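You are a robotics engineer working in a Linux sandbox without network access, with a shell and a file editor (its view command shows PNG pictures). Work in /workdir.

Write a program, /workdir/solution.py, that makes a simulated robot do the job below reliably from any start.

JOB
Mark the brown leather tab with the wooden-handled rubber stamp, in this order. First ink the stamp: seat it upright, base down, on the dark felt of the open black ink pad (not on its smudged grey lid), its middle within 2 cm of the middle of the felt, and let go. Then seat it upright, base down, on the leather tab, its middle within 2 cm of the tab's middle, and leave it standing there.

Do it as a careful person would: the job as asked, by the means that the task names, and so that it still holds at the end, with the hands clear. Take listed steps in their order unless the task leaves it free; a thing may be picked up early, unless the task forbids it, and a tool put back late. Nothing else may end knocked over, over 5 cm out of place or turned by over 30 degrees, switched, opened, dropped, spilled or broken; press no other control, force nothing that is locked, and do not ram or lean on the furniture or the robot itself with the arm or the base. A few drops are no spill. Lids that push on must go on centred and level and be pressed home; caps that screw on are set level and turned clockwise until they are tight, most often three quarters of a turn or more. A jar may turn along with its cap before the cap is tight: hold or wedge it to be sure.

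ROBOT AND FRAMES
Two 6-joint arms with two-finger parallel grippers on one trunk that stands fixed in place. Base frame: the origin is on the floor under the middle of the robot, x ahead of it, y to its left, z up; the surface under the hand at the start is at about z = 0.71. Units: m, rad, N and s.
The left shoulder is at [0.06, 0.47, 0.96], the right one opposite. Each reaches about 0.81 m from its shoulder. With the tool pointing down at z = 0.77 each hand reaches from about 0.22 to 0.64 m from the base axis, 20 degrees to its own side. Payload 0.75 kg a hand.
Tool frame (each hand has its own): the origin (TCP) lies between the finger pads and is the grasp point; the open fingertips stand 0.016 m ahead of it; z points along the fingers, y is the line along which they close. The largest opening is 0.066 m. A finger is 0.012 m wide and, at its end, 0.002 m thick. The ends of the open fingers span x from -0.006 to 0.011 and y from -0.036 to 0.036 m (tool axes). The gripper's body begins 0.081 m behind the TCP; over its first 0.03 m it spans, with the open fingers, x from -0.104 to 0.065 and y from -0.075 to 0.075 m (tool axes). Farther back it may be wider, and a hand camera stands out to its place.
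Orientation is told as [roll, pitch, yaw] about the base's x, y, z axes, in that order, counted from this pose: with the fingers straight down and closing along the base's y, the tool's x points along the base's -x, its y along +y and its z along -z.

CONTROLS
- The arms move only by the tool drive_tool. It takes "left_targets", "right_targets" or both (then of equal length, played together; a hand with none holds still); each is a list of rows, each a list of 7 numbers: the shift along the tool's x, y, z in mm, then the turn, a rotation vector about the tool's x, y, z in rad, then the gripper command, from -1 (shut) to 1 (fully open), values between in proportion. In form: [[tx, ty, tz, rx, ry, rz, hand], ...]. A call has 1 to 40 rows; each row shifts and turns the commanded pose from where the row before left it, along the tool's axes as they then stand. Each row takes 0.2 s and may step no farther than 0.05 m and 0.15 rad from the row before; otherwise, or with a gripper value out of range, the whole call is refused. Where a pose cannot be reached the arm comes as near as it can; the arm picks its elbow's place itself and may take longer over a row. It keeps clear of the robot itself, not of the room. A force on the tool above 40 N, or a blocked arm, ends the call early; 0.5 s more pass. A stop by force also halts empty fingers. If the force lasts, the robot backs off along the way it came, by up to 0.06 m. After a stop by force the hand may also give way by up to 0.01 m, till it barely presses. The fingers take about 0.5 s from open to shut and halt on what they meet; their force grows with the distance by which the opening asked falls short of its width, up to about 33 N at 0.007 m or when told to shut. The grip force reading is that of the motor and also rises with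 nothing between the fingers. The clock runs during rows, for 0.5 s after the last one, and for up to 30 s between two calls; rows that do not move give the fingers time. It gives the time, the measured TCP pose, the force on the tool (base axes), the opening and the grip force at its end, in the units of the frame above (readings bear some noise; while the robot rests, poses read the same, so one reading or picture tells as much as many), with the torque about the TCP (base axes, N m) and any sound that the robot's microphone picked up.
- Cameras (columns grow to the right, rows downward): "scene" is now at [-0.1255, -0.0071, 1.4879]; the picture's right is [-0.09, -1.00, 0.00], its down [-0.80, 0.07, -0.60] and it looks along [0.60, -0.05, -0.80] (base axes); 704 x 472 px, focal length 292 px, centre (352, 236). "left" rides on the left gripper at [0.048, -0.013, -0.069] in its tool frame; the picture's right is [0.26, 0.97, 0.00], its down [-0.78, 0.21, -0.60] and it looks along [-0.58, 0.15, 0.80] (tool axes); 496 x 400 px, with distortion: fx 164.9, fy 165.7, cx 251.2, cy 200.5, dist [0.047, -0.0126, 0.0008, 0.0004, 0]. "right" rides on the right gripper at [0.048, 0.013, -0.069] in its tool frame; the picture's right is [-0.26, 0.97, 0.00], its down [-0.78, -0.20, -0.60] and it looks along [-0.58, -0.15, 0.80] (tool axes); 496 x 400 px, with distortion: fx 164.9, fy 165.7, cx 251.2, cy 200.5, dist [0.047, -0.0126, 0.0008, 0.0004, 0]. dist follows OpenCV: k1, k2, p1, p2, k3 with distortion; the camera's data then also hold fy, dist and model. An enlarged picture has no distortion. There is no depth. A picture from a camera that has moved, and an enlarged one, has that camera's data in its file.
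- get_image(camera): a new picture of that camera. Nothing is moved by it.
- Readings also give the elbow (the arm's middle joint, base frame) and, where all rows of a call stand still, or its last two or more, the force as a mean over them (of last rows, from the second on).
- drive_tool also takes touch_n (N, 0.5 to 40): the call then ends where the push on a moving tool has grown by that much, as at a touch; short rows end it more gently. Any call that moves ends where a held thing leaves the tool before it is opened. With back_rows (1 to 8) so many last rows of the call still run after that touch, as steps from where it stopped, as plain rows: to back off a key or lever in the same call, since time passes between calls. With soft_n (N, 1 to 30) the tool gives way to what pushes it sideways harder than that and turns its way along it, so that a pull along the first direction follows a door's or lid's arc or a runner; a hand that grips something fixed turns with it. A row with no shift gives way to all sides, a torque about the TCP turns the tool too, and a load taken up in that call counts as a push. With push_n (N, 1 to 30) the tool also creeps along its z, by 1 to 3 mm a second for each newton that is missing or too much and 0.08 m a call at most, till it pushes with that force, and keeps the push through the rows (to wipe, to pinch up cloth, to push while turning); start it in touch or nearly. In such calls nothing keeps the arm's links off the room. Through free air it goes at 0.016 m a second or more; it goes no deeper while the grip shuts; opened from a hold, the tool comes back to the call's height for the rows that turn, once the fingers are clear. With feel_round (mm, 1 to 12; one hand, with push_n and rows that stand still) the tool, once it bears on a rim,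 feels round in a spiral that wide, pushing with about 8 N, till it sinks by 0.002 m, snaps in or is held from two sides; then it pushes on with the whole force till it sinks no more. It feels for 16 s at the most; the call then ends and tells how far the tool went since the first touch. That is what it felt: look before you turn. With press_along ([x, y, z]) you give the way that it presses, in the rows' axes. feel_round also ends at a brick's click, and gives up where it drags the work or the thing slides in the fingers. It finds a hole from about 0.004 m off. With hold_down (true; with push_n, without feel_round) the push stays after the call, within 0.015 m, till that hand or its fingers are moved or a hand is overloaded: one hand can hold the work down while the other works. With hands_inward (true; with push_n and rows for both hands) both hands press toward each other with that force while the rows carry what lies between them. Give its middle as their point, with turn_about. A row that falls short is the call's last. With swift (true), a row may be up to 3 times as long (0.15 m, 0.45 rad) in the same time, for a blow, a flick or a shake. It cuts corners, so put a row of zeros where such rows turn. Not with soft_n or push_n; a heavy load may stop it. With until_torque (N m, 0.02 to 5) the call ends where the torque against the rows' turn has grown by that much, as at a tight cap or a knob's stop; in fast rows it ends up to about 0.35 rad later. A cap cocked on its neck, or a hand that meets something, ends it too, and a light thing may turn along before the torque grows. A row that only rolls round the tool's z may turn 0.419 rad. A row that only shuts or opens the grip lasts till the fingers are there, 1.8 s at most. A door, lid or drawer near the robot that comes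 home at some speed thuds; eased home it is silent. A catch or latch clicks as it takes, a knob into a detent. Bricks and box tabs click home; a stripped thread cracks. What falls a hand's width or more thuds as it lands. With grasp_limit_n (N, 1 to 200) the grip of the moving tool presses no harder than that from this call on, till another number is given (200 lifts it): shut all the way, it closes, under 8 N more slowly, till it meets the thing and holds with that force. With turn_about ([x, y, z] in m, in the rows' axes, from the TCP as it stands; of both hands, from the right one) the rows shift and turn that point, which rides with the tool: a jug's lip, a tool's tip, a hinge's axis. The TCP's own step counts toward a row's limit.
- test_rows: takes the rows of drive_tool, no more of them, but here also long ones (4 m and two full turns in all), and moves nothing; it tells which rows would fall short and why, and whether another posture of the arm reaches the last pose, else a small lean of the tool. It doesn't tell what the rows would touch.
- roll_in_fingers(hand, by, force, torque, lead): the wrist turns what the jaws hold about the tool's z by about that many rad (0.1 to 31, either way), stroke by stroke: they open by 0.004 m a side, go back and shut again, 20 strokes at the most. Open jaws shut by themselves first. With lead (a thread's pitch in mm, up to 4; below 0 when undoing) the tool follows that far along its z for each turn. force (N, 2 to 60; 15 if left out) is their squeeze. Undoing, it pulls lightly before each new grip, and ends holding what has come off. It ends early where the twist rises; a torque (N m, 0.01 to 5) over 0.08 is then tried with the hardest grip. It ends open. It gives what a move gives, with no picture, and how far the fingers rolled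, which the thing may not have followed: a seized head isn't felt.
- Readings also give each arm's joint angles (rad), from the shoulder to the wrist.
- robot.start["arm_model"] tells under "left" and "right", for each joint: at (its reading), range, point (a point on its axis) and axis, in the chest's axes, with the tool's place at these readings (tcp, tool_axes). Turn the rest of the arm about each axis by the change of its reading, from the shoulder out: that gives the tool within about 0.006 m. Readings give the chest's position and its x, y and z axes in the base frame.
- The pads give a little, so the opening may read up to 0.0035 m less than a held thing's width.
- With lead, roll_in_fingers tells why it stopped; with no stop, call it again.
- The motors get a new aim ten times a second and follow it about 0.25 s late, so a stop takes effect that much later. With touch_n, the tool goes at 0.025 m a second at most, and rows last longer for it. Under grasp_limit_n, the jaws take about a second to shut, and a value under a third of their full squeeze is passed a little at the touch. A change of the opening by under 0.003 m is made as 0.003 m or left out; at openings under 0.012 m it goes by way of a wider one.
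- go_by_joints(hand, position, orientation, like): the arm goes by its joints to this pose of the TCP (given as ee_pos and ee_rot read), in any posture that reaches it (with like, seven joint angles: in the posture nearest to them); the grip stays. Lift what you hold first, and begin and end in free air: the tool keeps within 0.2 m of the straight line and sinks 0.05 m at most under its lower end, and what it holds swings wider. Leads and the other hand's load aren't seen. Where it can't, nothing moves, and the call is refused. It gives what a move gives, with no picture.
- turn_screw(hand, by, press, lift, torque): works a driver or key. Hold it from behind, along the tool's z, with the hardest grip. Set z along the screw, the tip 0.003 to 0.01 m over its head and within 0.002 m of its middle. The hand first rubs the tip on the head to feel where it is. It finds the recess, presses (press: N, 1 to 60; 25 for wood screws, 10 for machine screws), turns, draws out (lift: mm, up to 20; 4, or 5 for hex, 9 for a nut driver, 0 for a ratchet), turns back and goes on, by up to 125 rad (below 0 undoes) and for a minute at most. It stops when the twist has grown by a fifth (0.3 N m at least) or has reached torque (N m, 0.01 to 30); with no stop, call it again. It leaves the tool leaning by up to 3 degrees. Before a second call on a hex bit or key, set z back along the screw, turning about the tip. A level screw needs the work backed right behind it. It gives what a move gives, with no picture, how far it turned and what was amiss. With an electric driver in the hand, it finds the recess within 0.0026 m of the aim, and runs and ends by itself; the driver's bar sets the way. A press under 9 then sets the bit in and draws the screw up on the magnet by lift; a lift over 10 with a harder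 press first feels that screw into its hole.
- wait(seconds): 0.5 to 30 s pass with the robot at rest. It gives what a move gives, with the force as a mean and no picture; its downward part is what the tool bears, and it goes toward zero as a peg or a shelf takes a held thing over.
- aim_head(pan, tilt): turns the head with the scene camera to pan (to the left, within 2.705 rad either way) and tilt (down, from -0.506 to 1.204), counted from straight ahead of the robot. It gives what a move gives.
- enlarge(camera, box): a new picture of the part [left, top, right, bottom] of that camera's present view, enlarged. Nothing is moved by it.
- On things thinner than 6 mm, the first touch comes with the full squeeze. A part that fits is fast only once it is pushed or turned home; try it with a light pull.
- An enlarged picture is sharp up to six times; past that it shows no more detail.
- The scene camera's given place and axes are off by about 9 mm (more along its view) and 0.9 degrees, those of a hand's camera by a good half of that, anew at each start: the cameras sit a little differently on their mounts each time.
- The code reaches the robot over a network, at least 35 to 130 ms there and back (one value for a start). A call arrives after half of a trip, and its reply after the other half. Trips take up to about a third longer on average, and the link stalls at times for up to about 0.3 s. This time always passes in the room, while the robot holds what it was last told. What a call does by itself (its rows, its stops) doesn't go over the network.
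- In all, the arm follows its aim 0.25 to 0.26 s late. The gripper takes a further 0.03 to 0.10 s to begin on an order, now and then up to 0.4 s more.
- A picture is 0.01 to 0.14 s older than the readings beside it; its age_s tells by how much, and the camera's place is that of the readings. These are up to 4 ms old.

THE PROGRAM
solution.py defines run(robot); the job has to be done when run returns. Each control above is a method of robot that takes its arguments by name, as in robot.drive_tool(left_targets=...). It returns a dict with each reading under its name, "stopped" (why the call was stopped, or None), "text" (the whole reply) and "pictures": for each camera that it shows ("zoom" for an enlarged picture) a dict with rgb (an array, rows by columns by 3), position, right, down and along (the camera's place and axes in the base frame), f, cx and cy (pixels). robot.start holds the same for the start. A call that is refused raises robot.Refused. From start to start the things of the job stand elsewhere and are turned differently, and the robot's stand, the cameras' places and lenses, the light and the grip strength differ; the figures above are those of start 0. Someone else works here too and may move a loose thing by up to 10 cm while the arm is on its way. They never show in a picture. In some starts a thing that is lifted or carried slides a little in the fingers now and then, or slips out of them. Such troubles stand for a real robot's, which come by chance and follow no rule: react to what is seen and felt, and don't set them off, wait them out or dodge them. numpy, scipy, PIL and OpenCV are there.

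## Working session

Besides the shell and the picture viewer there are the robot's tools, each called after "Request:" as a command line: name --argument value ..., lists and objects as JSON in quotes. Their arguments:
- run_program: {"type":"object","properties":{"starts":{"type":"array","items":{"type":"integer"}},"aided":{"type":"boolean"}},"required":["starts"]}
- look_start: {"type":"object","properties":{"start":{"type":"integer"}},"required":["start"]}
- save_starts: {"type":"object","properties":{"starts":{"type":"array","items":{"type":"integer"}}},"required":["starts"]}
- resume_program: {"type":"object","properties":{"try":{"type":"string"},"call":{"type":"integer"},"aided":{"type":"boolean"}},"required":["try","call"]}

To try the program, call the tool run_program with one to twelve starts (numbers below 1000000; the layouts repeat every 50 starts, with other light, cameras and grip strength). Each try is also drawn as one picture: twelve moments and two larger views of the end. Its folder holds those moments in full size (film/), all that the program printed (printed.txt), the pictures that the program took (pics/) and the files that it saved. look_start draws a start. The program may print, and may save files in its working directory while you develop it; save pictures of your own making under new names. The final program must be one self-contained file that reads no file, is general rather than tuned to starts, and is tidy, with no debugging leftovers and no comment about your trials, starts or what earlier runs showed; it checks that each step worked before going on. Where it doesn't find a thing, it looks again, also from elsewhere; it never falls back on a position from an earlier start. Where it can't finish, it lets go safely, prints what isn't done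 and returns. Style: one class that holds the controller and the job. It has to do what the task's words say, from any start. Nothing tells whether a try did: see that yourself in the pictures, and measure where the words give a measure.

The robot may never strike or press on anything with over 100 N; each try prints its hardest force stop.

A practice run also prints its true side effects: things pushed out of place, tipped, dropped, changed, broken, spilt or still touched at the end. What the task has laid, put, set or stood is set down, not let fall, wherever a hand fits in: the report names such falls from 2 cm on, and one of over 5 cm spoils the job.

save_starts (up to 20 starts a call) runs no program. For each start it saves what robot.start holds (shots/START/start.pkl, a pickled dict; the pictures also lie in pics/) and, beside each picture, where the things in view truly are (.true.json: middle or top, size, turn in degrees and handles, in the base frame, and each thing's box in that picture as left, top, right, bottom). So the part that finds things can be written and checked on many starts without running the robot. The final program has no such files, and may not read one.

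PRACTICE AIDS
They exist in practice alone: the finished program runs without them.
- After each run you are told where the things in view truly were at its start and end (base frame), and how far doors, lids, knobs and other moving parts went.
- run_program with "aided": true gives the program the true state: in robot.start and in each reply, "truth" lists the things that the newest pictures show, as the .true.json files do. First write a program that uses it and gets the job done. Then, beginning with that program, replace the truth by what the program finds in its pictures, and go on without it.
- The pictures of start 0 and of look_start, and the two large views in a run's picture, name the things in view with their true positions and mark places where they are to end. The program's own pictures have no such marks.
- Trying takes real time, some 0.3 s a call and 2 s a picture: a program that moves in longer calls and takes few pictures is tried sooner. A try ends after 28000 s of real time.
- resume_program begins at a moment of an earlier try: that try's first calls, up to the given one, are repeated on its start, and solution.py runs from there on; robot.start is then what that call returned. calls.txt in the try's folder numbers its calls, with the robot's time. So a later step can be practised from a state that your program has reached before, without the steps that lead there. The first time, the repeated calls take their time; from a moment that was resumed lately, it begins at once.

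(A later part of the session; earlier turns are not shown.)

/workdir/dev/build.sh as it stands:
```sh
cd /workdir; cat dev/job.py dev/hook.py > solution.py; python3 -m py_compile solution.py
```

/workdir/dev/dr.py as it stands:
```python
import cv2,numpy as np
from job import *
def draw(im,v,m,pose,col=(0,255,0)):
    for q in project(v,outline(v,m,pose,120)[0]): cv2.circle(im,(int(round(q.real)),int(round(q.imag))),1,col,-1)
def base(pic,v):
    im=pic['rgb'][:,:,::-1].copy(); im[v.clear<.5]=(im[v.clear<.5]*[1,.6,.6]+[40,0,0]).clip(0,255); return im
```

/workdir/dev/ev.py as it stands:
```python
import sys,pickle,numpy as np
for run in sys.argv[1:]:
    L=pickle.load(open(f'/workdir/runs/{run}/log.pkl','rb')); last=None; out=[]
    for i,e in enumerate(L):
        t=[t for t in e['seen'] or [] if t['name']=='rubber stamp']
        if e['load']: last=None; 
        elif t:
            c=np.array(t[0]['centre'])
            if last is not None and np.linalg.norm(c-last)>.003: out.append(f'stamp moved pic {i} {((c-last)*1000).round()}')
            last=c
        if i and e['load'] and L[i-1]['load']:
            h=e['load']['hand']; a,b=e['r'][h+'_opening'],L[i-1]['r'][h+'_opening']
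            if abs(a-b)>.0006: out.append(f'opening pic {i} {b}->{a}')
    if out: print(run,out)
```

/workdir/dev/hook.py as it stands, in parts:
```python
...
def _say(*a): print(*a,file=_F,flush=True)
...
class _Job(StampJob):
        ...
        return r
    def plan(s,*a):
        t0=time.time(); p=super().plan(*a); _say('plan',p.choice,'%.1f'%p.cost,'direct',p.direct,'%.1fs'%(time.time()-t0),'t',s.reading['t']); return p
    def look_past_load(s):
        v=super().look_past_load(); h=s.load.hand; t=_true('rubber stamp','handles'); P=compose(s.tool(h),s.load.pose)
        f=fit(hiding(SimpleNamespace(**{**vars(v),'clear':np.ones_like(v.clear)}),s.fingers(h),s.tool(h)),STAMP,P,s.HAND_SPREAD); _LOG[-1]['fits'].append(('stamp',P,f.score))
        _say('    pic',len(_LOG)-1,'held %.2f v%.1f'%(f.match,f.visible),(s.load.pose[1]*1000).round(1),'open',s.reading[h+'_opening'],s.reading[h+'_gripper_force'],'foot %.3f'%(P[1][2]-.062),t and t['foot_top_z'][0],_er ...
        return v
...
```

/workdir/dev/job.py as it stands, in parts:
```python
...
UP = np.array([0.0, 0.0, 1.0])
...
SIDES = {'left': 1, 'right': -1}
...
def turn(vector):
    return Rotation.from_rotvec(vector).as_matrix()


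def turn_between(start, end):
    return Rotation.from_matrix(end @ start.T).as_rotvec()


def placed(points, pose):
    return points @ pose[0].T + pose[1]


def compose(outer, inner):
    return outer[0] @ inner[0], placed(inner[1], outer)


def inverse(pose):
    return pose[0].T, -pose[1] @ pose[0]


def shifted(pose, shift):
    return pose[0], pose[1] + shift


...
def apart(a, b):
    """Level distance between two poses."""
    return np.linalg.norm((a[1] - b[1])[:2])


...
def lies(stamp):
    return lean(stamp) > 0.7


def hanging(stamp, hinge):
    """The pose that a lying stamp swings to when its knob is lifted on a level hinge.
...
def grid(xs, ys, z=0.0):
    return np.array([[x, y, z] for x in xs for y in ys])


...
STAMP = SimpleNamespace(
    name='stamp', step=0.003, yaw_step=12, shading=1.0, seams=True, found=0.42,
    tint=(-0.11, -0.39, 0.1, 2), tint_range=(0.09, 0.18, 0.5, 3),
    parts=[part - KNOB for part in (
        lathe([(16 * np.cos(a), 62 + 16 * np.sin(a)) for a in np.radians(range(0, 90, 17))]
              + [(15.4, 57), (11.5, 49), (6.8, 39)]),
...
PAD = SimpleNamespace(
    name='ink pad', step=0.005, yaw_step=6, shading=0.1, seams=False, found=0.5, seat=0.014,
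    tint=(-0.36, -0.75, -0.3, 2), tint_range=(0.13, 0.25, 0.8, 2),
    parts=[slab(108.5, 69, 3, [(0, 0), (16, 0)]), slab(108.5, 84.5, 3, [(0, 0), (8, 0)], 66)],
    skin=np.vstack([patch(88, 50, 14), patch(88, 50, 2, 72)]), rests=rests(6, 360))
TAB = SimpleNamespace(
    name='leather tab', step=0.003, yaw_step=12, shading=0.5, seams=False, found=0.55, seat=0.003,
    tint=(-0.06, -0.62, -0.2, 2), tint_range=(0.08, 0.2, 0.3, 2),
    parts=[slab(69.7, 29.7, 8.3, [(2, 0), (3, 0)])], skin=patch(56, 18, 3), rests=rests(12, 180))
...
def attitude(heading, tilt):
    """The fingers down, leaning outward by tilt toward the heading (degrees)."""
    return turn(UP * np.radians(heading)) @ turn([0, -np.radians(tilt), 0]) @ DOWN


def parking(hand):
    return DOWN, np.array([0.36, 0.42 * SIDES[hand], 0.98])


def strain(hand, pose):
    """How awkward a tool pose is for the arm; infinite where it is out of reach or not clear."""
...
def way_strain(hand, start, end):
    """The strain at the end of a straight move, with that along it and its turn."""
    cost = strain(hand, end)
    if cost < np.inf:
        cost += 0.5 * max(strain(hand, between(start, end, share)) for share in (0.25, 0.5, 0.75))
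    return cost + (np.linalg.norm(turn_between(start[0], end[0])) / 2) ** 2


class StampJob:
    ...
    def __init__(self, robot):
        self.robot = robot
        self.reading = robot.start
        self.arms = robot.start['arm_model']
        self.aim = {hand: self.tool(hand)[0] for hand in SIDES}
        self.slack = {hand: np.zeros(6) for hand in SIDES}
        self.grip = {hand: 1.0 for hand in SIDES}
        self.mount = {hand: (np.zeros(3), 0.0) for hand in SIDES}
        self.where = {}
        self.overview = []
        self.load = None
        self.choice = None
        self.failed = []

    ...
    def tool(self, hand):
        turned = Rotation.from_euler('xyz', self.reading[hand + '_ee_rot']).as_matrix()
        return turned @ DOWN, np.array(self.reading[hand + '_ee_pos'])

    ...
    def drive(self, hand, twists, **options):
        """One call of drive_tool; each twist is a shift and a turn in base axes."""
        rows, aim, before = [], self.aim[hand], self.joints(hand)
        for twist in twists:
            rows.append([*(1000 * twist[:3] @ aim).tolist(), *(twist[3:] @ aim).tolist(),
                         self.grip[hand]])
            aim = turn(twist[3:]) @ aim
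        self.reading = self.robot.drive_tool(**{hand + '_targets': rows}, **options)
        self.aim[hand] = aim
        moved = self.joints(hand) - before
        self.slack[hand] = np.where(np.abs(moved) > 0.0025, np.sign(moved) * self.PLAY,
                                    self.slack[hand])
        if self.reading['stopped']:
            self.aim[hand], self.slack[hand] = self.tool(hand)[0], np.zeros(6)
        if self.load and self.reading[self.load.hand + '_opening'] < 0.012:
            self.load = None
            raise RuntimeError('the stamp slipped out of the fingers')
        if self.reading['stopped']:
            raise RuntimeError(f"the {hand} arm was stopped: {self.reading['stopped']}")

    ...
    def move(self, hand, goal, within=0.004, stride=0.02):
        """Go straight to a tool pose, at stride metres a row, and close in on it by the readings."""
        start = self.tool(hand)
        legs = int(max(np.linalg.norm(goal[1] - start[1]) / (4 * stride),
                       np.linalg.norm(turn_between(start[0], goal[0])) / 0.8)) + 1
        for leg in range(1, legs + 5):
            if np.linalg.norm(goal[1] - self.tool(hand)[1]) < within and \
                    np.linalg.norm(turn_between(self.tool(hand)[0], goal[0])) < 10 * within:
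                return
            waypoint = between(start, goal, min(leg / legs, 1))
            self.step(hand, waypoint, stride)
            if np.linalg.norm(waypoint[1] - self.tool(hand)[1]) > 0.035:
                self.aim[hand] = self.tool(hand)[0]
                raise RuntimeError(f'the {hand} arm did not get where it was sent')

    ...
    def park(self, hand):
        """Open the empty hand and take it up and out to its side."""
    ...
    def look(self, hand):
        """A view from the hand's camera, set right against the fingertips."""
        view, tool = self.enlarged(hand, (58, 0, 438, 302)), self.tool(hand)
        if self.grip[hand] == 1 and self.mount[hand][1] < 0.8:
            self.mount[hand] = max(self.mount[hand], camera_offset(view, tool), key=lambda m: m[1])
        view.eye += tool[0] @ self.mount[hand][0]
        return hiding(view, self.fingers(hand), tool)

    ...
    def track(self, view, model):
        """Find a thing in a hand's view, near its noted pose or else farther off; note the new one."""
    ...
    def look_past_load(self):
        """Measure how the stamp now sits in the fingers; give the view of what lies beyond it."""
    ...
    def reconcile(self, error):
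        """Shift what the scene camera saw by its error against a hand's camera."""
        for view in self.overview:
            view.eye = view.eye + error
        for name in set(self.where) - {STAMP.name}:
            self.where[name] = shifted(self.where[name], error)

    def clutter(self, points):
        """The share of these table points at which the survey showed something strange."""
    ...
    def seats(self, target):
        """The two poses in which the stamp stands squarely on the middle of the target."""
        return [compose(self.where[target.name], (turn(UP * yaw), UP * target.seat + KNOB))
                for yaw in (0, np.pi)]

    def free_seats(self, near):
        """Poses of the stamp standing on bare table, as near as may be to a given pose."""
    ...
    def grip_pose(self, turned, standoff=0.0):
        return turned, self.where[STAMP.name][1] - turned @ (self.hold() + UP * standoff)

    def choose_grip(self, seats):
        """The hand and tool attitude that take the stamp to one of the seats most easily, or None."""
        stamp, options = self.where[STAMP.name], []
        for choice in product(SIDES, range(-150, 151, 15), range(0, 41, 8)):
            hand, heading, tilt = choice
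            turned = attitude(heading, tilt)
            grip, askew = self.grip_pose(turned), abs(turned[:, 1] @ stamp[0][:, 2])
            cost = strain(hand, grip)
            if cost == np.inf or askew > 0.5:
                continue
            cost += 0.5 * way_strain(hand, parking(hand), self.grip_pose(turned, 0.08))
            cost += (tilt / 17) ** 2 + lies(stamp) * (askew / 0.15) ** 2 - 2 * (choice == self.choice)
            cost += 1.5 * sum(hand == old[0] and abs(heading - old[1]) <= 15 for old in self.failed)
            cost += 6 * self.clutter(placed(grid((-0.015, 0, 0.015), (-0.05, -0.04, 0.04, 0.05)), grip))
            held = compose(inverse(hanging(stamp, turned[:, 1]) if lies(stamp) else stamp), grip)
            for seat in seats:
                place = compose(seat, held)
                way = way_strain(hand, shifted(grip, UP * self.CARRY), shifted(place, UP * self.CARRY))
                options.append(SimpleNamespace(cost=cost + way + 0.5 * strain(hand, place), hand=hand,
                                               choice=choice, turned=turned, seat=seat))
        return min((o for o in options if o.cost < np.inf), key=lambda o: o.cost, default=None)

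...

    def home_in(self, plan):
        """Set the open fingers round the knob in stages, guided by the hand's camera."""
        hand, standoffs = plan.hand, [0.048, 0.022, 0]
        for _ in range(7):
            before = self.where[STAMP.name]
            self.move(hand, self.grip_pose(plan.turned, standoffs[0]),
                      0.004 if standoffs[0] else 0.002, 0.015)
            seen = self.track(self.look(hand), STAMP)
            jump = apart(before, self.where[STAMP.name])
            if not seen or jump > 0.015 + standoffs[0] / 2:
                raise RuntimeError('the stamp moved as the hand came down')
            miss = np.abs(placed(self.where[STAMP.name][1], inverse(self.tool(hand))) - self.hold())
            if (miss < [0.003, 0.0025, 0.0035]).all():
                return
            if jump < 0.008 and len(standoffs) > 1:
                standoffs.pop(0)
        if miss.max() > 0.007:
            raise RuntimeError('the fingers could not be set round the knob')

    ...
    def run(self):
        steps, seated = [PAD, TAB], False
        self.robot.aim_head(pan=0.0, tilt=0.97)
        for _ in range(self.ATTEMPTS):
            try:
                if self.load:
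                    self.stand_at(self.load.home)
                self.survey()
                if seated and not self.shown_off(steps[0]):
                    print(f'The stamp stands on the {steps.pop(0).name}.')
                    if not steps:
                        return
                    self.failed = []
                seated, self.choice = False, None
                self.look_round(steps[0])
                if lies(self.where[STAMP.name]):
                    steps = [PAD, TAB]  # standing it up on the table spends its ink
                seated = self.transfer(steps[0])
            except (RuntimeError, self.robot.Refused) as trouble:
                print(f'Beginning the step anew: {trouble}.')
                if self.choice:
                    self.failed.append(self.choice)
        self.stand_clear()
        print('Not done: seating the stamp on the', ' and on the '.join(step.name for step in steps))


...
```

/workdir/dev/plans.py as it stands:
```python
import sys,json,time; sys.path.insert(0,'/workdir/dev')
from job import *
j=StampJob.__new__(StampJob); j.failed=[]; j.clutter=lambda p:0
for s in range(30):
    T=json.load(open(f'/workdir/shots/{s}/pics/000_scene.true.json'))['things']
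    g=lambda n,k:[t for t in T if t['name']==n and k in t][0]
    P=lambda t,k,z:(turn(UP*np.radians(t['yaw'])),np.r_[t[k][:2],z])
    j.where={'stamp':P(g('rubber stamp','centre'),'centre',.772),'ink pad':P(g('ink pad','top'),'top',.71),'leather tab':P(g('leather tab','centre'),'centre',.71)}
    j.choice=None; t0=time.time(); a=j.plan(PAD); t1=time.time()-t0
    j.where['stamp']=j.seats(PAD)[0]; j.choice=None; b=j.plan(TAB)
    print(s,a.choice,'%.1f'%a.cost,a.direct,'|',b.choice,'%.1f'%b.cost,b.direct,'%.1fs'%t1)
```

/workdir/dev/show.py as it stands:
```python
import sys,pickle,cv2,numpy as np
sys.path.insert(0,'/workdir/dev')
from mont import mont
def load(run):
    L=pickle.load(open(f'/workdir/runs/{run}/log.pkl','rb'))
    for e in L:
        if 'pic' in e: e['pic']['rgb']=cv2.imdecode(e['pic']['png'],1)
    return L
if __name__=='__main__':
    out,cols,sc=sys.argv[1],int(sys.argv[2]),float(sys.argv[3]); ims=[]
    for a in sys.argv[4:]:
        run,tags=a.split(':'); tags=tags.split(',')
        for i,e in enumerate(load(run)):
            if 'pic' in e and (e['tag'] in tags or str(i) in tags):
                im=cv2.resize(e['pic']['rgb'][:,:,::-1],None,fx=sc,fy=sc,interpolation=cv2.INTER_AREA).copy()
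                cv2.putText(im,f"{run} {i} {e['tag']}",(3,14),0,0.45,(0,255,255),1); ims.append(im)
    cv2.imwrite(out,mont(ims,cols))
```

Request:
run_program --starts '[105,66,69]' --aided true

```text
start 105: the program ran to its end; ended at 217 s after 144 calls; force stops 0; side effects: none; picture: runs/013_start105/film.png
truly, at the start (base frame, m): rubber stamp middle [0.463, 0.221, 0.749], turned -90.0 degrees; ink pad top [0.507, -0.029, 0.724], turned 144.0 degrees; middle of the leather tab top [0.52, -0.22, 0.713], turned 24.0 degrees; leather tab middle [0.52, -0.22, 0.712], turned -66.0 degrees; ink pad middle [0.486, -0.058, 0.718], turned 144.0 degrees; zip bag middle [0.746, -0.091, 0.711], its own corners [[0.708, -0.129, 0.711], [0.766, -0.141, 0.711], [0.784, -0.058, 0.711], [0.725, -0.046, 0.711]], 100% lying open; snap tray middle [0.782, 0.123, 0.734], turned -90.0 degrees
truly, at the end (base frame, m): rubber stamp middle [0.518, -0.224, 0.752], turned -67.0 degrees; ink pad top [0.507, -0.029, 0.724], turned 144.0 degrees; middle of the leather tab top [0.513, -0.225, 0.713], turned 24.0 degrees; leather tab middle [0.513, -0.225, 0.712], turned -66.0 degrees; zip bag middle [0.726, 0.423, 0.741], its own corners [[0.782, 0.433, 0.737], [0.732, 0.481, 0.746], [0.67, 0.414, 0.746], [0.724, 0.368, 0.746]], 100% lying open
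Beginning the step anew: the stamp slipped out of the fingers.
The stamp stands on the ink pad.
Beginning the step anew: the stamp slipped out of the fingers.
Beginning the step anew: the right arm did not get where it was sent.
The stamp stands on the leather tab.

start 66: the program ran to its end; ended at 545 s after 349 calls; force stops 0; side effects: none; picture: runs/013_start66/film.png
truly, at the start (base frame, m): rubber stamp middle [0.381, 0.28, 0.749], turned -90.0 degrees; ink pad top [0.519, -0.026, 0.724], turned -147.0 degrees; middle of the leather tab top [0.398, -0.231, 0.713], turned 2.0 degrees; leather tab middle [0.398, -0.231, 0.712], turned -88.0 degrees; ink pad middle [0.539, -0.056, 0.718], turned -147.0 degrees; snap tray middle [0.732, 0.173, 0.734], turned -90.0 degrees; zip bag middle [0.696, -0.041, 0.711], its own corners [[0.658, -0.079, 0.711], [0.716, -0.091, 0.711], [0.734, -0.008, 0.711], [0.675, 0.004, 0.711]], 100% lying open
truly, at the end (base frame, m): rubber stamp middle [0.398, -0.229, 0.752], turned -87.0 degrees; ink pad top [0.519, -0.026, 0.724], turned -147.0 degrees; middle of the leather tab top [0.398, -0.231, 0.713], turned 2.0 degrees; leather tab middle [0.398, -0.231, 0.712], turned -88.0 degrees; zip bag middle [0.676, 0.473, 0.741], its own corners [[0.732, 0.483, 0.737], [0.682, 0.532, 0.746], [0.62, 0.464, 0.746], [0.674, 0.418, 0.746]], 100% lying open; zip bag middle [0.702, 0.476, 0.742], its own corners [[0.692, 0.414, 0.743], [0.755, 0.442, 0.744], [0.713, 0.535, 0.741], [0.651, 0.503, 0.751]], 100% lying open; zip bag middle [0.714, 0.41, 0.741], its own corners [[0.663, 0.457, 0.749], [0.657, 0.372, 0.732], [0.761, 0.363, 0.747], [0.768, 0.447, 0.739]], 100% lying open; zip bag middle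 [0.715, 0.525, 0.742], its own corners [[0.74, 0.464, 0.739], [0.78, 0.532, 0.74], [0.692, 0.583, 0.751], [0.655, 0.514, 0.751]], 100% lying open; zip bag middle [0.707, 0.554, 0.738], its own corners [[0.709, 0.492, 0.736], [0.765, 0.534, 0.738], [0.708, 0.61, 0.725], [0.653, 0.566, 0.724]], 97% lying open
Beginning the step anew: the ink pad is out of reach with this grip.
Beginning the step anew: the stamp slipped out of the fingers.
Beginning the step anew: the left arm did not get where it was sent.
Beginning the step anew: the stamp moved as the hand came down.
Beginning the step anew: the hand did not settle over the stamp.
Beginning the step anew: the hand did not settle over the stamp.
Beginning the step anew: the hand did not settle over the stamp.
Beginning the step anew: the hand did not settle over the stamp.
The stamp stands on the ink pad.
Beginning the step anew: the stamp slipped out of the fingers.
The stamp stands on the leather tab.

start 69: the program ran to its end; ended at 268 s after 177 calls; force stops 0; side effects: none; picture: runs/013_start69/film.png
truly, at the start (base frame, m): rubber stamp middle [0.302, 0.272, 0.749], turned -90.0 degrees; ink pad top [0.392, 0.018, 0.724], turned -110.0 degrees; middle of the leather tab top [0.44, -0.254, 0.713], turned 162.0 degrees; ink pad middle [0.426, 0.006, 0.718], turned -110.0 degrees; leather tab middle [0.44, -0.254, 0.712], turned 72.0 degrees; snap tray middle [0.632, 0.173, 0.734], turned -90.0 degrees; zip bag middle [0.596, -0.041, 0.711], its own corners [[0.558, -0.079, 0.711], [0.616, -0.091, 0.711], [0.634, -0.008, 0.711], [0.575, 0.004, 0.711]], 100% lying open; zip bag middle [0.637, 0.374, 0.742], its own corners [[0.643, 0.436, 0.738], [0.582, 0.404, 0.746], [0.628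, 0.314, 0.739], [0.69, 0.349, 0.745]], 100% lying open; zip bag middle [0.614, 0.41, 0.741], its own corners [[0.563, 0.457, 0.749], [0.557, 0.372, 0.732], [0.661, 0.363, 0.747], [0.668, 0.447, 0.739]], 100% lying open; zip bag middle [0.576, 0.473, 0.741], its own corners [[0.632, 0.483, 0.737], [0.582, 0.532, 0.746], [0.52, 0.464, 0.746], [0.574, 0.419, 0.746]], 100% lying open; zip bag middle [0.602, 0.476, 0.742], its own corners [[0.592, 0.414, 0.743], [0.655, 0.442, 0.744], [0.613, 0.535, 0.741], [0.551, 0.503, 0.751]], 100% lying open; zip bag middle [0.695, 0.375, 0.741], its own corners [[0.739, 0.413, 0.734], [0.67, 0.428, 0.739], [0.651, 0.34, 0.749], [0.721, 0.327, 0.753]], 100% lying open; bag wad middle [0.654, 0.436, 0.726], turned -93.0 degrees
truly, at the end (base frame, m): rubber stamp middle [0.444, -0.258, 0.752], turned -107.0 degrees; ink pad top [0.392, 0.018, 0.724], turned -110.0 degrees; middle of the leather tab top [0.44, -0.254, 0.713], turned 162.0 degrees; leather tab middle [0.44, -0.254, 0.712], turned 72.0 degrees; zip bag middle [0.576, 0.473, 0.741], its own corners [[0.632, 0.483, 0.737], [0.582, 0.532, 0.746], [0.52, 0.464, 0.746], [0.574, 0.419, 0.746]], 100% lying open; zip bag middle [0.602, 0.476, 0.742], its own corners [[0.592, 0.414, 0.743], [0.655, 0.442, 0.744], [0.613, 0.535, 0.741], [0.551, 0.503, 0.751]], 100% lying open; zip bag middle [0.614, 0.41, 0.741], its own corners [[0.563, 0.457, 0.749], [0.557, 0.372, 0.732], [0.661, 0.363, 0.747], [0.668, 0.447, 0.739]], 100% lying open; zip bag middle [0.615, 0.525, 0.742], its own corners [[0.64, 0.464, 0.739], [0.68, 0.532, 0.74], [0.592, 0.583, 0.751], [0.555, 0.514, 0.751]], 100% lying open; zip bag middle [0.637, 0.374, 0.742], its own corners [[0.643, 0.436, 0.738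], [0.582, 0.404, 0.746], [0.628, 0.314, 0.739], [0.69, 0.349, 0.745]], 100% lying open; zip bag middle [0.607, 0.554, 0.738], its own corners [[0.609, 0.492, 0.736], [0.665, 0.534, 0.738], [0.608, 0.61, 0.725], [0.553, 0.566, 0.724]], 97% lying open; zip bag middle [0.65, 0.495, 0.74], its own corners [[0.653, 0.428, 0.738], [0.715, 0.48, 0.74], [0.649, 0.559, 0.747], [0.589, 0.505, 0.741]], 100% lying open; bag wad middle [0.654, 0.436, 0.726], turned -93.0 degrees; bag wad middle [0.654, 0.514, 0.726], turned -87.0 degrees; zip bag middle [0.672, 0.551, 0.743], its own corners [[0.632, 0.592, 0.748], [0.619, 0.533, 0.743], [0.707, 0.512, 0.743], [0.72, 0.571, 0.738]], 100% lying open; zip bag middle [0.698, 0.417, 0.74], its own corners [[0.634, 0.441, 0.744], [0.648, 0.372, 0.743], [0.757, 0.393, 0.737], [0.742, 0.46, 0.752]], 100% lying open; zip bag middle [0.695, 0.375, 0.741], its own corners [[0.739, 0.413, 0.734], [0.67, 0.428, 0.739], [0.651, 0.34, 0.749], [0.721, 0.327, 0.753]], 100% lying open
Beginning the step anew: the stamp slipped out of the fingers.
The stamp stands on the ink pad.
Beginning the step anew: the leather tab is out of reach with this grip.
Beginning the step anew: the stamp slipped out of the fingers.
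The stamp stands on the leather tab.
```

```bash
cd /workdir; for s in 66 105 69; do echo "## $s"; grep -E "^DROP|^plan|RESULT|STOP|TRUE MOVE|stamp (75|93|9) 0.[4-9]" runs/013_start$s/trace.txt | grep -vE "stamp (9|93|75) .*lean [0-9]/0 " | sed 's/ mount.*//; s/ [0-9.]*s$//; s/direct //; s/ [0-9.]*s t / t /' | cut -c1-210 | awk '/STOP/{if(n++>2)next} {print}' | head -$([ $s = 66 ] && echo 48 || echo 0); grep -E "^DROP|STOP|stamp 75.*/[1-9]" runs/013_start$s/trace.txt | cut -c1-200 | head -$([ $s = 66 ] && echo 0 || echo 8); done
```

```text
## 66
plan ('left', -30, 8) 2.3 False t 7.1
plan ('left', 15, 40) 17.7 True t 24.9
plan ('left', 15, 32) 15.1 True t 29.8
plan ('left', 15, 32) 13.8 True t 31.3
  STOP 30 None ['left hand out of reach, approached as far as the arm can: row 7 (row 7: joint 6 at its end (1 is at the shoulder); short by 0.002 m and 0.105 rad)']
  STOP 31 None ['left hand out of reach, approached as far as the arm can: row 2 (row 2: joint 6 at its end (1 is at the shoulder); short by 0.017 m and 0.07 rad)']
  STOP 32 None ['left hand out of reach, approached as far as the arm can: row 2 (row 2: joint 6 at its end (1 is at the shoulder); short by 0.014 m and 0.07 rad)']
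DROP at [0.455 0.094 0.809]
    pic 11 stamp 75 0.68 v1.0 [406.  70. 726.] err [23.  0.  0.] yaw 0 lean 90/89
    pic 12 stamp 75 0.69 v1.0 [406.  70. 726.] err [23.  0.  0.] yaw 0 lean 90/89
plan ('left', -15, 8) 1.8 False t 62.5
    pic 13 stamp 9 0.68 v1.0 [384.  66. 727.] err [ 1. -4.  1.] yaw -2 lean 90/89
plan ('left', -15, 8) -0.6 False t 82.5
    pic 15 stamp 75 0.63 v1.0 [440. 142. 725.] err [24. -0. -1.] yaw 0 lean 90/89
plan ('left', -15, 0) 2.7 False t 92.9
    pic 17 stamp 9 0.66 v1.0 [418. 139. 725.] err [ 2. -3. -1.] yaw -2 lean 90/89
plan ('left', -15, 0) 0.2 False t 110.3
    pic 18 stamp 9 0.63 v1.0 [416. 139. 730.] err [-0. -3.  4.] yaw -1 lean 89/89
    pic 19 stamp 9 0.55 v1.0 [416. 139. 726.] err [-0. -3.  0.] yaw -2 lean 89/89
    pic 20 stamp 9 0.61 v1.0 [415. 139. 726.] err [-1. -3.  0.] yaw -2 lean 90/89
plan ('left', -45, 8) 1.1 False t 146.7
plan ('right', 60, 40) 16.6 True t 161.2
plan ('left', -45, 8) 1.2 False t 172.2
plan ('right', 60, 40) 16.2 True t 182.3
plan ('left', -45, 8) 1.3 False t 193.3
plan ('left', -75, 8) 1.7 False t 200.1
plan ('right', 60, 40) 16.7 True t 216.5
plan ('left', -75, 8) 1.2 False t 228.4
plan ('right', 60, 40) 16.3 True t 239.2
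plan ('left', -75, 8) 1.9 False t 251.1
plan ('left', -45, 16) 3.3 False t 257.7
plan ('right', 60, 40) 16.2 True t 272.8
plan ('left', -45, 8) 2.7 False t 283.8
plan ('right', 60, 40) 16.2 True t 293.8
plan ('left', -45, 8) 2.7 False t 305.1
plan ('left', -105, 8) 2.8 False t 311.8
plan ('right', 60, 40) 17.1 True t 330.2
plan ('left', -105, 8) 3.0 False t 343.3
plan ('right', 60, 40) 16.3 True t 355.5
plan ('left', -105, 8) 2.9 False t 369.0
plan ('left', -15, 16) 3.8 False t 375.8
plan ('right', 75, 40) 16.7 True t 393.0
plan ('right', 75, 40) 16.4 True t 404.0
RESULT ink pad True TRUE off [2. 3.] yaw 0 tilt 0 seen [5] t 440.8
plan ('right', 45, 32) 8.9 True t 440.8
plan ('right', 45, 24) 6.3 True t 459.6
plan ('right', 45, 24) 4.3 True t 461.1
DROP at [ 0.458 -0.134  0.813]
## 105
DROP at [0.493 0.1   0.807]
  STOP 92 None ['right hand out of reach, approached as far as the arm can: row 5 (row 5: joint 2 at its end (1 is at the shoulder); short by 0.002 m and 0.122 rad)']
  STOP 93 None ['right hand out of reach, approached as far as the arm can: row 2 (row 2: joint 2 at its end (1 is at the shoulder); short by 0.003 m and 0.105 rad)']
  STOP 94 None ['right hand out of reach, approached as far as the arm can: row 2 (row 2: joint 2 at its end (1 is at the shoulder); short by 0.002 m and 0.07 rad)']
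  STOP 95 None ['right hand out of reach, approached as far as the arm can: row 1 (row 1: joint 2 at its end (1 is at the shoulder); short by 0.021 m and 0.035 rad)']
  STOP 96 None ['right hand out of reach, approached as far as the arm can: row 2 (row 2: joint 2 at its end (1 is at the shoulder); short by 0.003 m and 0.122 rad)']
DROP at [ 0.512 -0.092  0.81 ]
## 69
DROP at [0.335 0.174 0.812]
    pic 8 stamp 75 0.62 v1.0 [289. 185. 729.] err [-4. 20.  3.] yaw 0 lean 90/89 6.5s
DROP at [ 0.421 -0.133  0.814]
```

```bash
cd /workdir; python3 dev/ev.py $(cd runs; ls -d 013_* 012_*) | cut -c1-250; python3 - <<'E'
import pickle
L=pickle.load(open('/workdir/runs/013_start66/log.pkl','rb'))
for i in range(12,17):
    e=L[i]; print(i,e['cam'],e['r']['t'],e['r']['left_ee_pos'],[(t['centre'],t['yaw'],t['tilt']) for t in e['seen'] if t['name']=='rubber stamp'])
E
grep -A4 "pic 13 stamp" runs/013_start66/trace.txt | cut -c1-120; OMP_NUM_THREADS=1 python3 dev/view.py 4 0.7 013_start66:13,14,20,21
```

```text
013_start105 ['opening pic 7 0.0251->0.0', 'opening pic 26 0.0255->0.0']
013_start66 ['opening pic 9 0.0246->0.0', 'stamp moved pic 14 [32. 71.  0.]', 'opening pic 67 0.0246->0.0']
013_start69 ['opening pic 7 0.0252->0.0', 'opening pic 34 0.0257->0.0']
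12 scene 62.5 [0.3546, 0.4224, 0.9775] [([0.405, 0.067, 0.726], -99.0, 89)]
13 left 82.5 [0.3984, 0.0709, 0.8118] [([0.405, 0.067, 0.726], -99.0, 89)]
14 left 84.3 [0.3797, 0.0666, 0.7768] [([0.437, 0.138, 0.726], -99.0, 89)]
15 scene 92.9 [0.359, 0.4207, 0.9795] [([0.437, 0.138, 0.726], -99.0, 89)]
16 scene 92.9 [0.359, 0.4207, 0.9795] [([0.437, 0.138, 0.726], -99.0, 89)]
    pic 13 stamp 9 0.68 v1.0 [384.  66. 727.] err [ 1. -4.  1.] yaw -2 lean 90/89 0.1s
plan ('left', -15, 8) -0.6 direct False 0.2s t 82.5
  move home_in l 1 calls, off [ 2.2 -1.2 -1.5] call 52
    pic 14 stamp 9 0.24 v1.0 [401.  89. 735.] err [-15. -53.   9.] yaw 3 lean 89/89 0.1s
    pic 14 stamp 93 0.16 v0.4 [415. 131. 727.] err [ -1. -11.   1.] yaw 3 lean 87/89 2.6s
```

View /workdir/dev/m1.png

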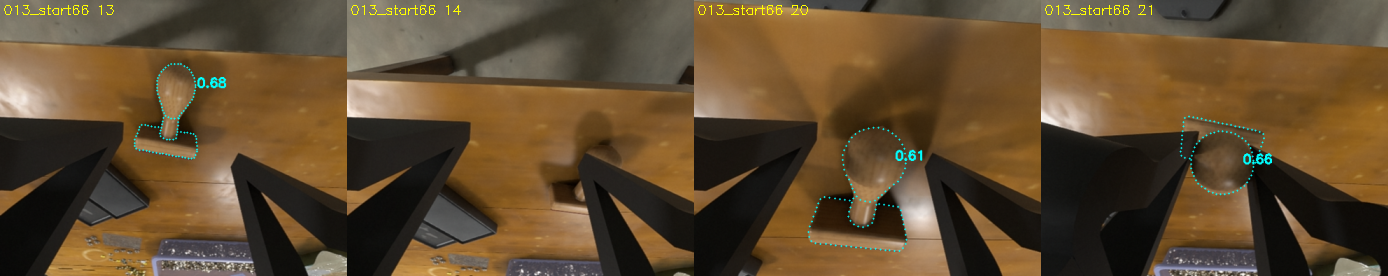

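```bash
cd /workdir; python3 - <<'E'
s=open('dev/job.py').read()
def rep(a,b,n=1):
    global s
    assert s.count(a)==n,(a,s.count(a))
    s=s.replace(a,b)
def block(start,end,new):
    global s
    i=s.index(start); j=s.index(end,i)
    s=s[:i]+new+s[j:]
block("    def choose_grip(","    def home_in(",'''    def grips(self, hands, seats, direct):
        """The ways in which these hands can take the stamp to one of the seats, each with a cost."""
        stamp = self.where[STAMP.name]
        for hand, heading, tilt in product(hands, range(-150, 151, 15), range(0, 41, 8)):
            turned = attitude(heading, tilt)
            grip, askew = self.grip_pose(turned), abs(turned[:, 1] @ stamp[0][:, 2])
            cost = strain(hand, grip)
            if cost == np.inf or askew > 0.5:
                continue
            cost += 0.5 * way_strain(hand, parking(hand), self.grip_pose(turned, 0.08))
            cost += (tilt / 17) ** 2 + lies(stamp) * (askew / 0.15) ** 2
            cost += 6 * self.clutter(placed(grid((-0.015, 0, 0.015), (-0.05, -0.04, 0.04, 0.05)), grip))
            cost += 1.5 * sum(hand == old.hand and abs(heading - old.heading) <= 15
                              for old in self.failed)
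            if self.plan and hand == self.plan.hand:
                cost -= 4 + 2 * np.allclose(turned, self.plan.turned)
            held = compose(inverse(hanging(stamp, turned[:, 1]) if lies(stamp) else stamp), grip)
            for seat in seats:
                place = compose(seat, held)
                way = way_strain(hand, shifted(grip, UP * self.CARRY), shifted(place, UP * self.CARRY))
                yield SimpleNamespace(cost=cost + way + 0.5 * strain(hand, place), hand=hand,
                                      heading=heading, turned=turned, seat=seat, direct=direct)

    def make_plan(self, target, hands):
        """Choose a grip that serves for the target, or one for a free spot to take the stamp anew."""
        stamp = self.where[STAMP.name]
        if lies(stamp):
            ways = list(self.grips(hands, self.free_seats(stamp), False))
        else:
            ways = list(self.grips(hands, self.seats(target), True))
            if apart(stamp, self.MIDDLE) > 0.1:
                ways += self.grips(hands, self.free_seats(self.MIDDLE), False)
        # An inked stamp is put on the table only where nothing else will do.
        detour = 11 if target is PAD else 100
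        best = min(ways, key=lambda way: way.cost + detour * (not way.direct), default=None)
        if best is None or best.cost == np.inf:
            raise RuntimeError(f'no hand can take the stamp to the {target.name}')
        self.plan = best
        return best

    # The job

    def hover(self, target):
        """Bring a hand over the stamp, and plan anew by what that hand's camera shows."""
        plan = self.make_plan(target, SIDES)
        for first in (True, False, False, False):
            before = self.where[STAMP.name]
            self.move(plan.hand, self.grip_pose(plan.turned, 0.08), 0.008, 0.04)
            if not self.track(self.look(plan.hand), STAMP):
                raise RuntimeError('the stamp is no longer where it was seen')
            error = (self.where[STAMP.name][1] - before[1]) * [1, 1, 0]
            if np.linalg.norm(error) < 0.055:
                self.reconcile(error)
            old, plan = plan, self.make_plan(target, SIDES if first else [plan.hand])
            if plan.hand != old.hand:
                self.park(old.hand)
            elif np.allclose(plan.turned, old.turned) and np.linalg.norm(error) < 0.025:
                return plan
        raise RuntimeError('the hand did not settle over the stamp')

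''')
rep("        self.choice = None\n        self.failed = []","        self.plan = None\n        self.failed = []")
rep("seated, self.choice = False, None","seated, self.plan = False, None")
rep('''                if self.choice:
                    self.failed.append(self.choice)''','''                if self.plan:
                    self.failed.append(self.plan)''')
rep('''        if self.reading['stopped']:
            self.aim[hand], self.slack[hand] = self.tool(hand)[0], np.zeros(6)
''','''        if self.reading['stopped'] or np.linalg.norm(turn_between(aim, self.tool(hand)[0])) > 0.07:
            self.aim[hand], self.slack[hand] = self.tool(hand)[0], np.zeros(6)
''')
rep('''                self.aim[hand] = self.tool(hand)[0]
                raise RuntimeError(f'the {hand} arm did not''','''                raise RuntimeError(f'the {hand} arm did not''')
open('dev/job.py','w').write(s)
h=open('dev/hook.py').read()
h=h.replace("def plan(s,*a):\n        t0=time.time(); p=super().plan(*a); _say('plan',p.choice,","def make_plan(s,*a):\n        t0=time.time(); p=super().make_plan(*a); _say('plan',p.hand,p.heading,round(np.degrees(np.arccos(-p.turned[2,2]))),")
h=h.replace("    def look_past_load(s):","    def drive(s,hand,tw,**k):\n        a=s.aim[hand]\n        for t in tw: a=turn(t[3:])@a\n        super().drive(hand,tw,**k); d=np.linalg.norm(turn_between(a,s.tool(hand)[0]))\n        if d>.05: _say('  AIM off %.3f'%d,sys._getframe(1).f_code.co_name,s.robot.n)\n    def look_past_load(s):")
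open('dev/hook.py','w').write(h)
p=open('dev/plans.py').read()
p=p.replace("j.choice=None","j.plan=None").replace("j.plan(PAD)","j.make_plan(PAD,SIDES)").replace("j.plan(TAB)","j.make_plan(TAB,SIDES)").replace("a.choice","a.hand[0],a.heading").replace("b.choice","b.hand[0],b.heading")
open('dev/plans.py','w').write(p)
E
OMP_NUM_THREADS=1 python3 dev/plans.py | awk '{printf "%s;  ", $0; if (NR%3==0) print ""}' | sed 's/True//g'; sh dev/build.sh; python3 - <<'E'
import pickle,numpy as np
a=pickle.load(open('/workdir/shots/1/start.pkl','rb'))['arm_model']
for h in a: print(h,a[h]['range'])
E
```

```text
0 r 60 7.6  | r 75 1.8  0.3s;  1 l -120 10.5  | r 75 1.3  0.4s;  2 l -15 2.1  | l -90 11.1  0.4s;  
3 l -45 0.3 False | r 15 0.5  0.4s;  4 l -15 0.9  | r 30 1.3  0.5s;  5 l -105 10.6  | r 30 4.1  0.4s;  
6 r 75 7.3  | r 60 3.5  0.5s;  7 l -60 1.0  | r 15 1.3  0.4s;  8 l -30 0.3  | r 45 0.2  0.5s;  
9 l 30 7.2  | r 75 1.0  0.4s;  10 l -120 7.5  | r 135 8.5  0.3s;  11 l 15 4.4  | r 45 3.9  0.4s;  
12 l 15 8.1  | r 30 0.2  0.3s;  13 l -45 0.4 False | r -15 1.6  0.4s;  14 l -135 8.0  | r 135 9.1  0.3s;  
15 l -120 7.5  | r 60 0.9  0.4s;  16 l -45 0.4 False | r 45 6.2  0.4s;  17 l -60 0.6  | r 60 2.7  0.4s;  
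18 l -45 0.6 False | r 45 7.7  0.3s;  19 l -30 1.6  | r 45 1.6  0.3s;  20 l -60 10.3  | r 75 1.6  0.1s;  
21 l -30 0.8  | r 30 0.6  0.2s;  22 r 105 3.2  | r 45 4.4  0.2s;  23 l 30 6.9  | r 90 3.4  0.4s;  
24 r 60 1.2  | r 60 0.4  0.2s;  25 l -60 1.6  | r 15 2.3  0.5s;  26 l -135 14.2  | r 15 4.5  0.1s;  
27 l -45 0.1  | r 30 1.7  0.4s;  28 l -30 2.1  | r 45 15.4  0.4s;  29 l -150 14.6  | l -135 7.4  0.1s;  
left [[-3.05433, 3.05433], [-1.81514, 1.22173], [0.0, 0.0], [0.03491, 3.10669], [-3.05433, 3.05433], [-1.8326, 2.19911], [-3.05433, 3.05433]]
right [[-3.05433, 3.05433], [-1.81514, 1.22173], [0.0, 0.0], [0.03491, 3.10669], [-3.05433, 3.05433], [-1.8326, 2.19911], [-3.05433, 3.05433]]
```

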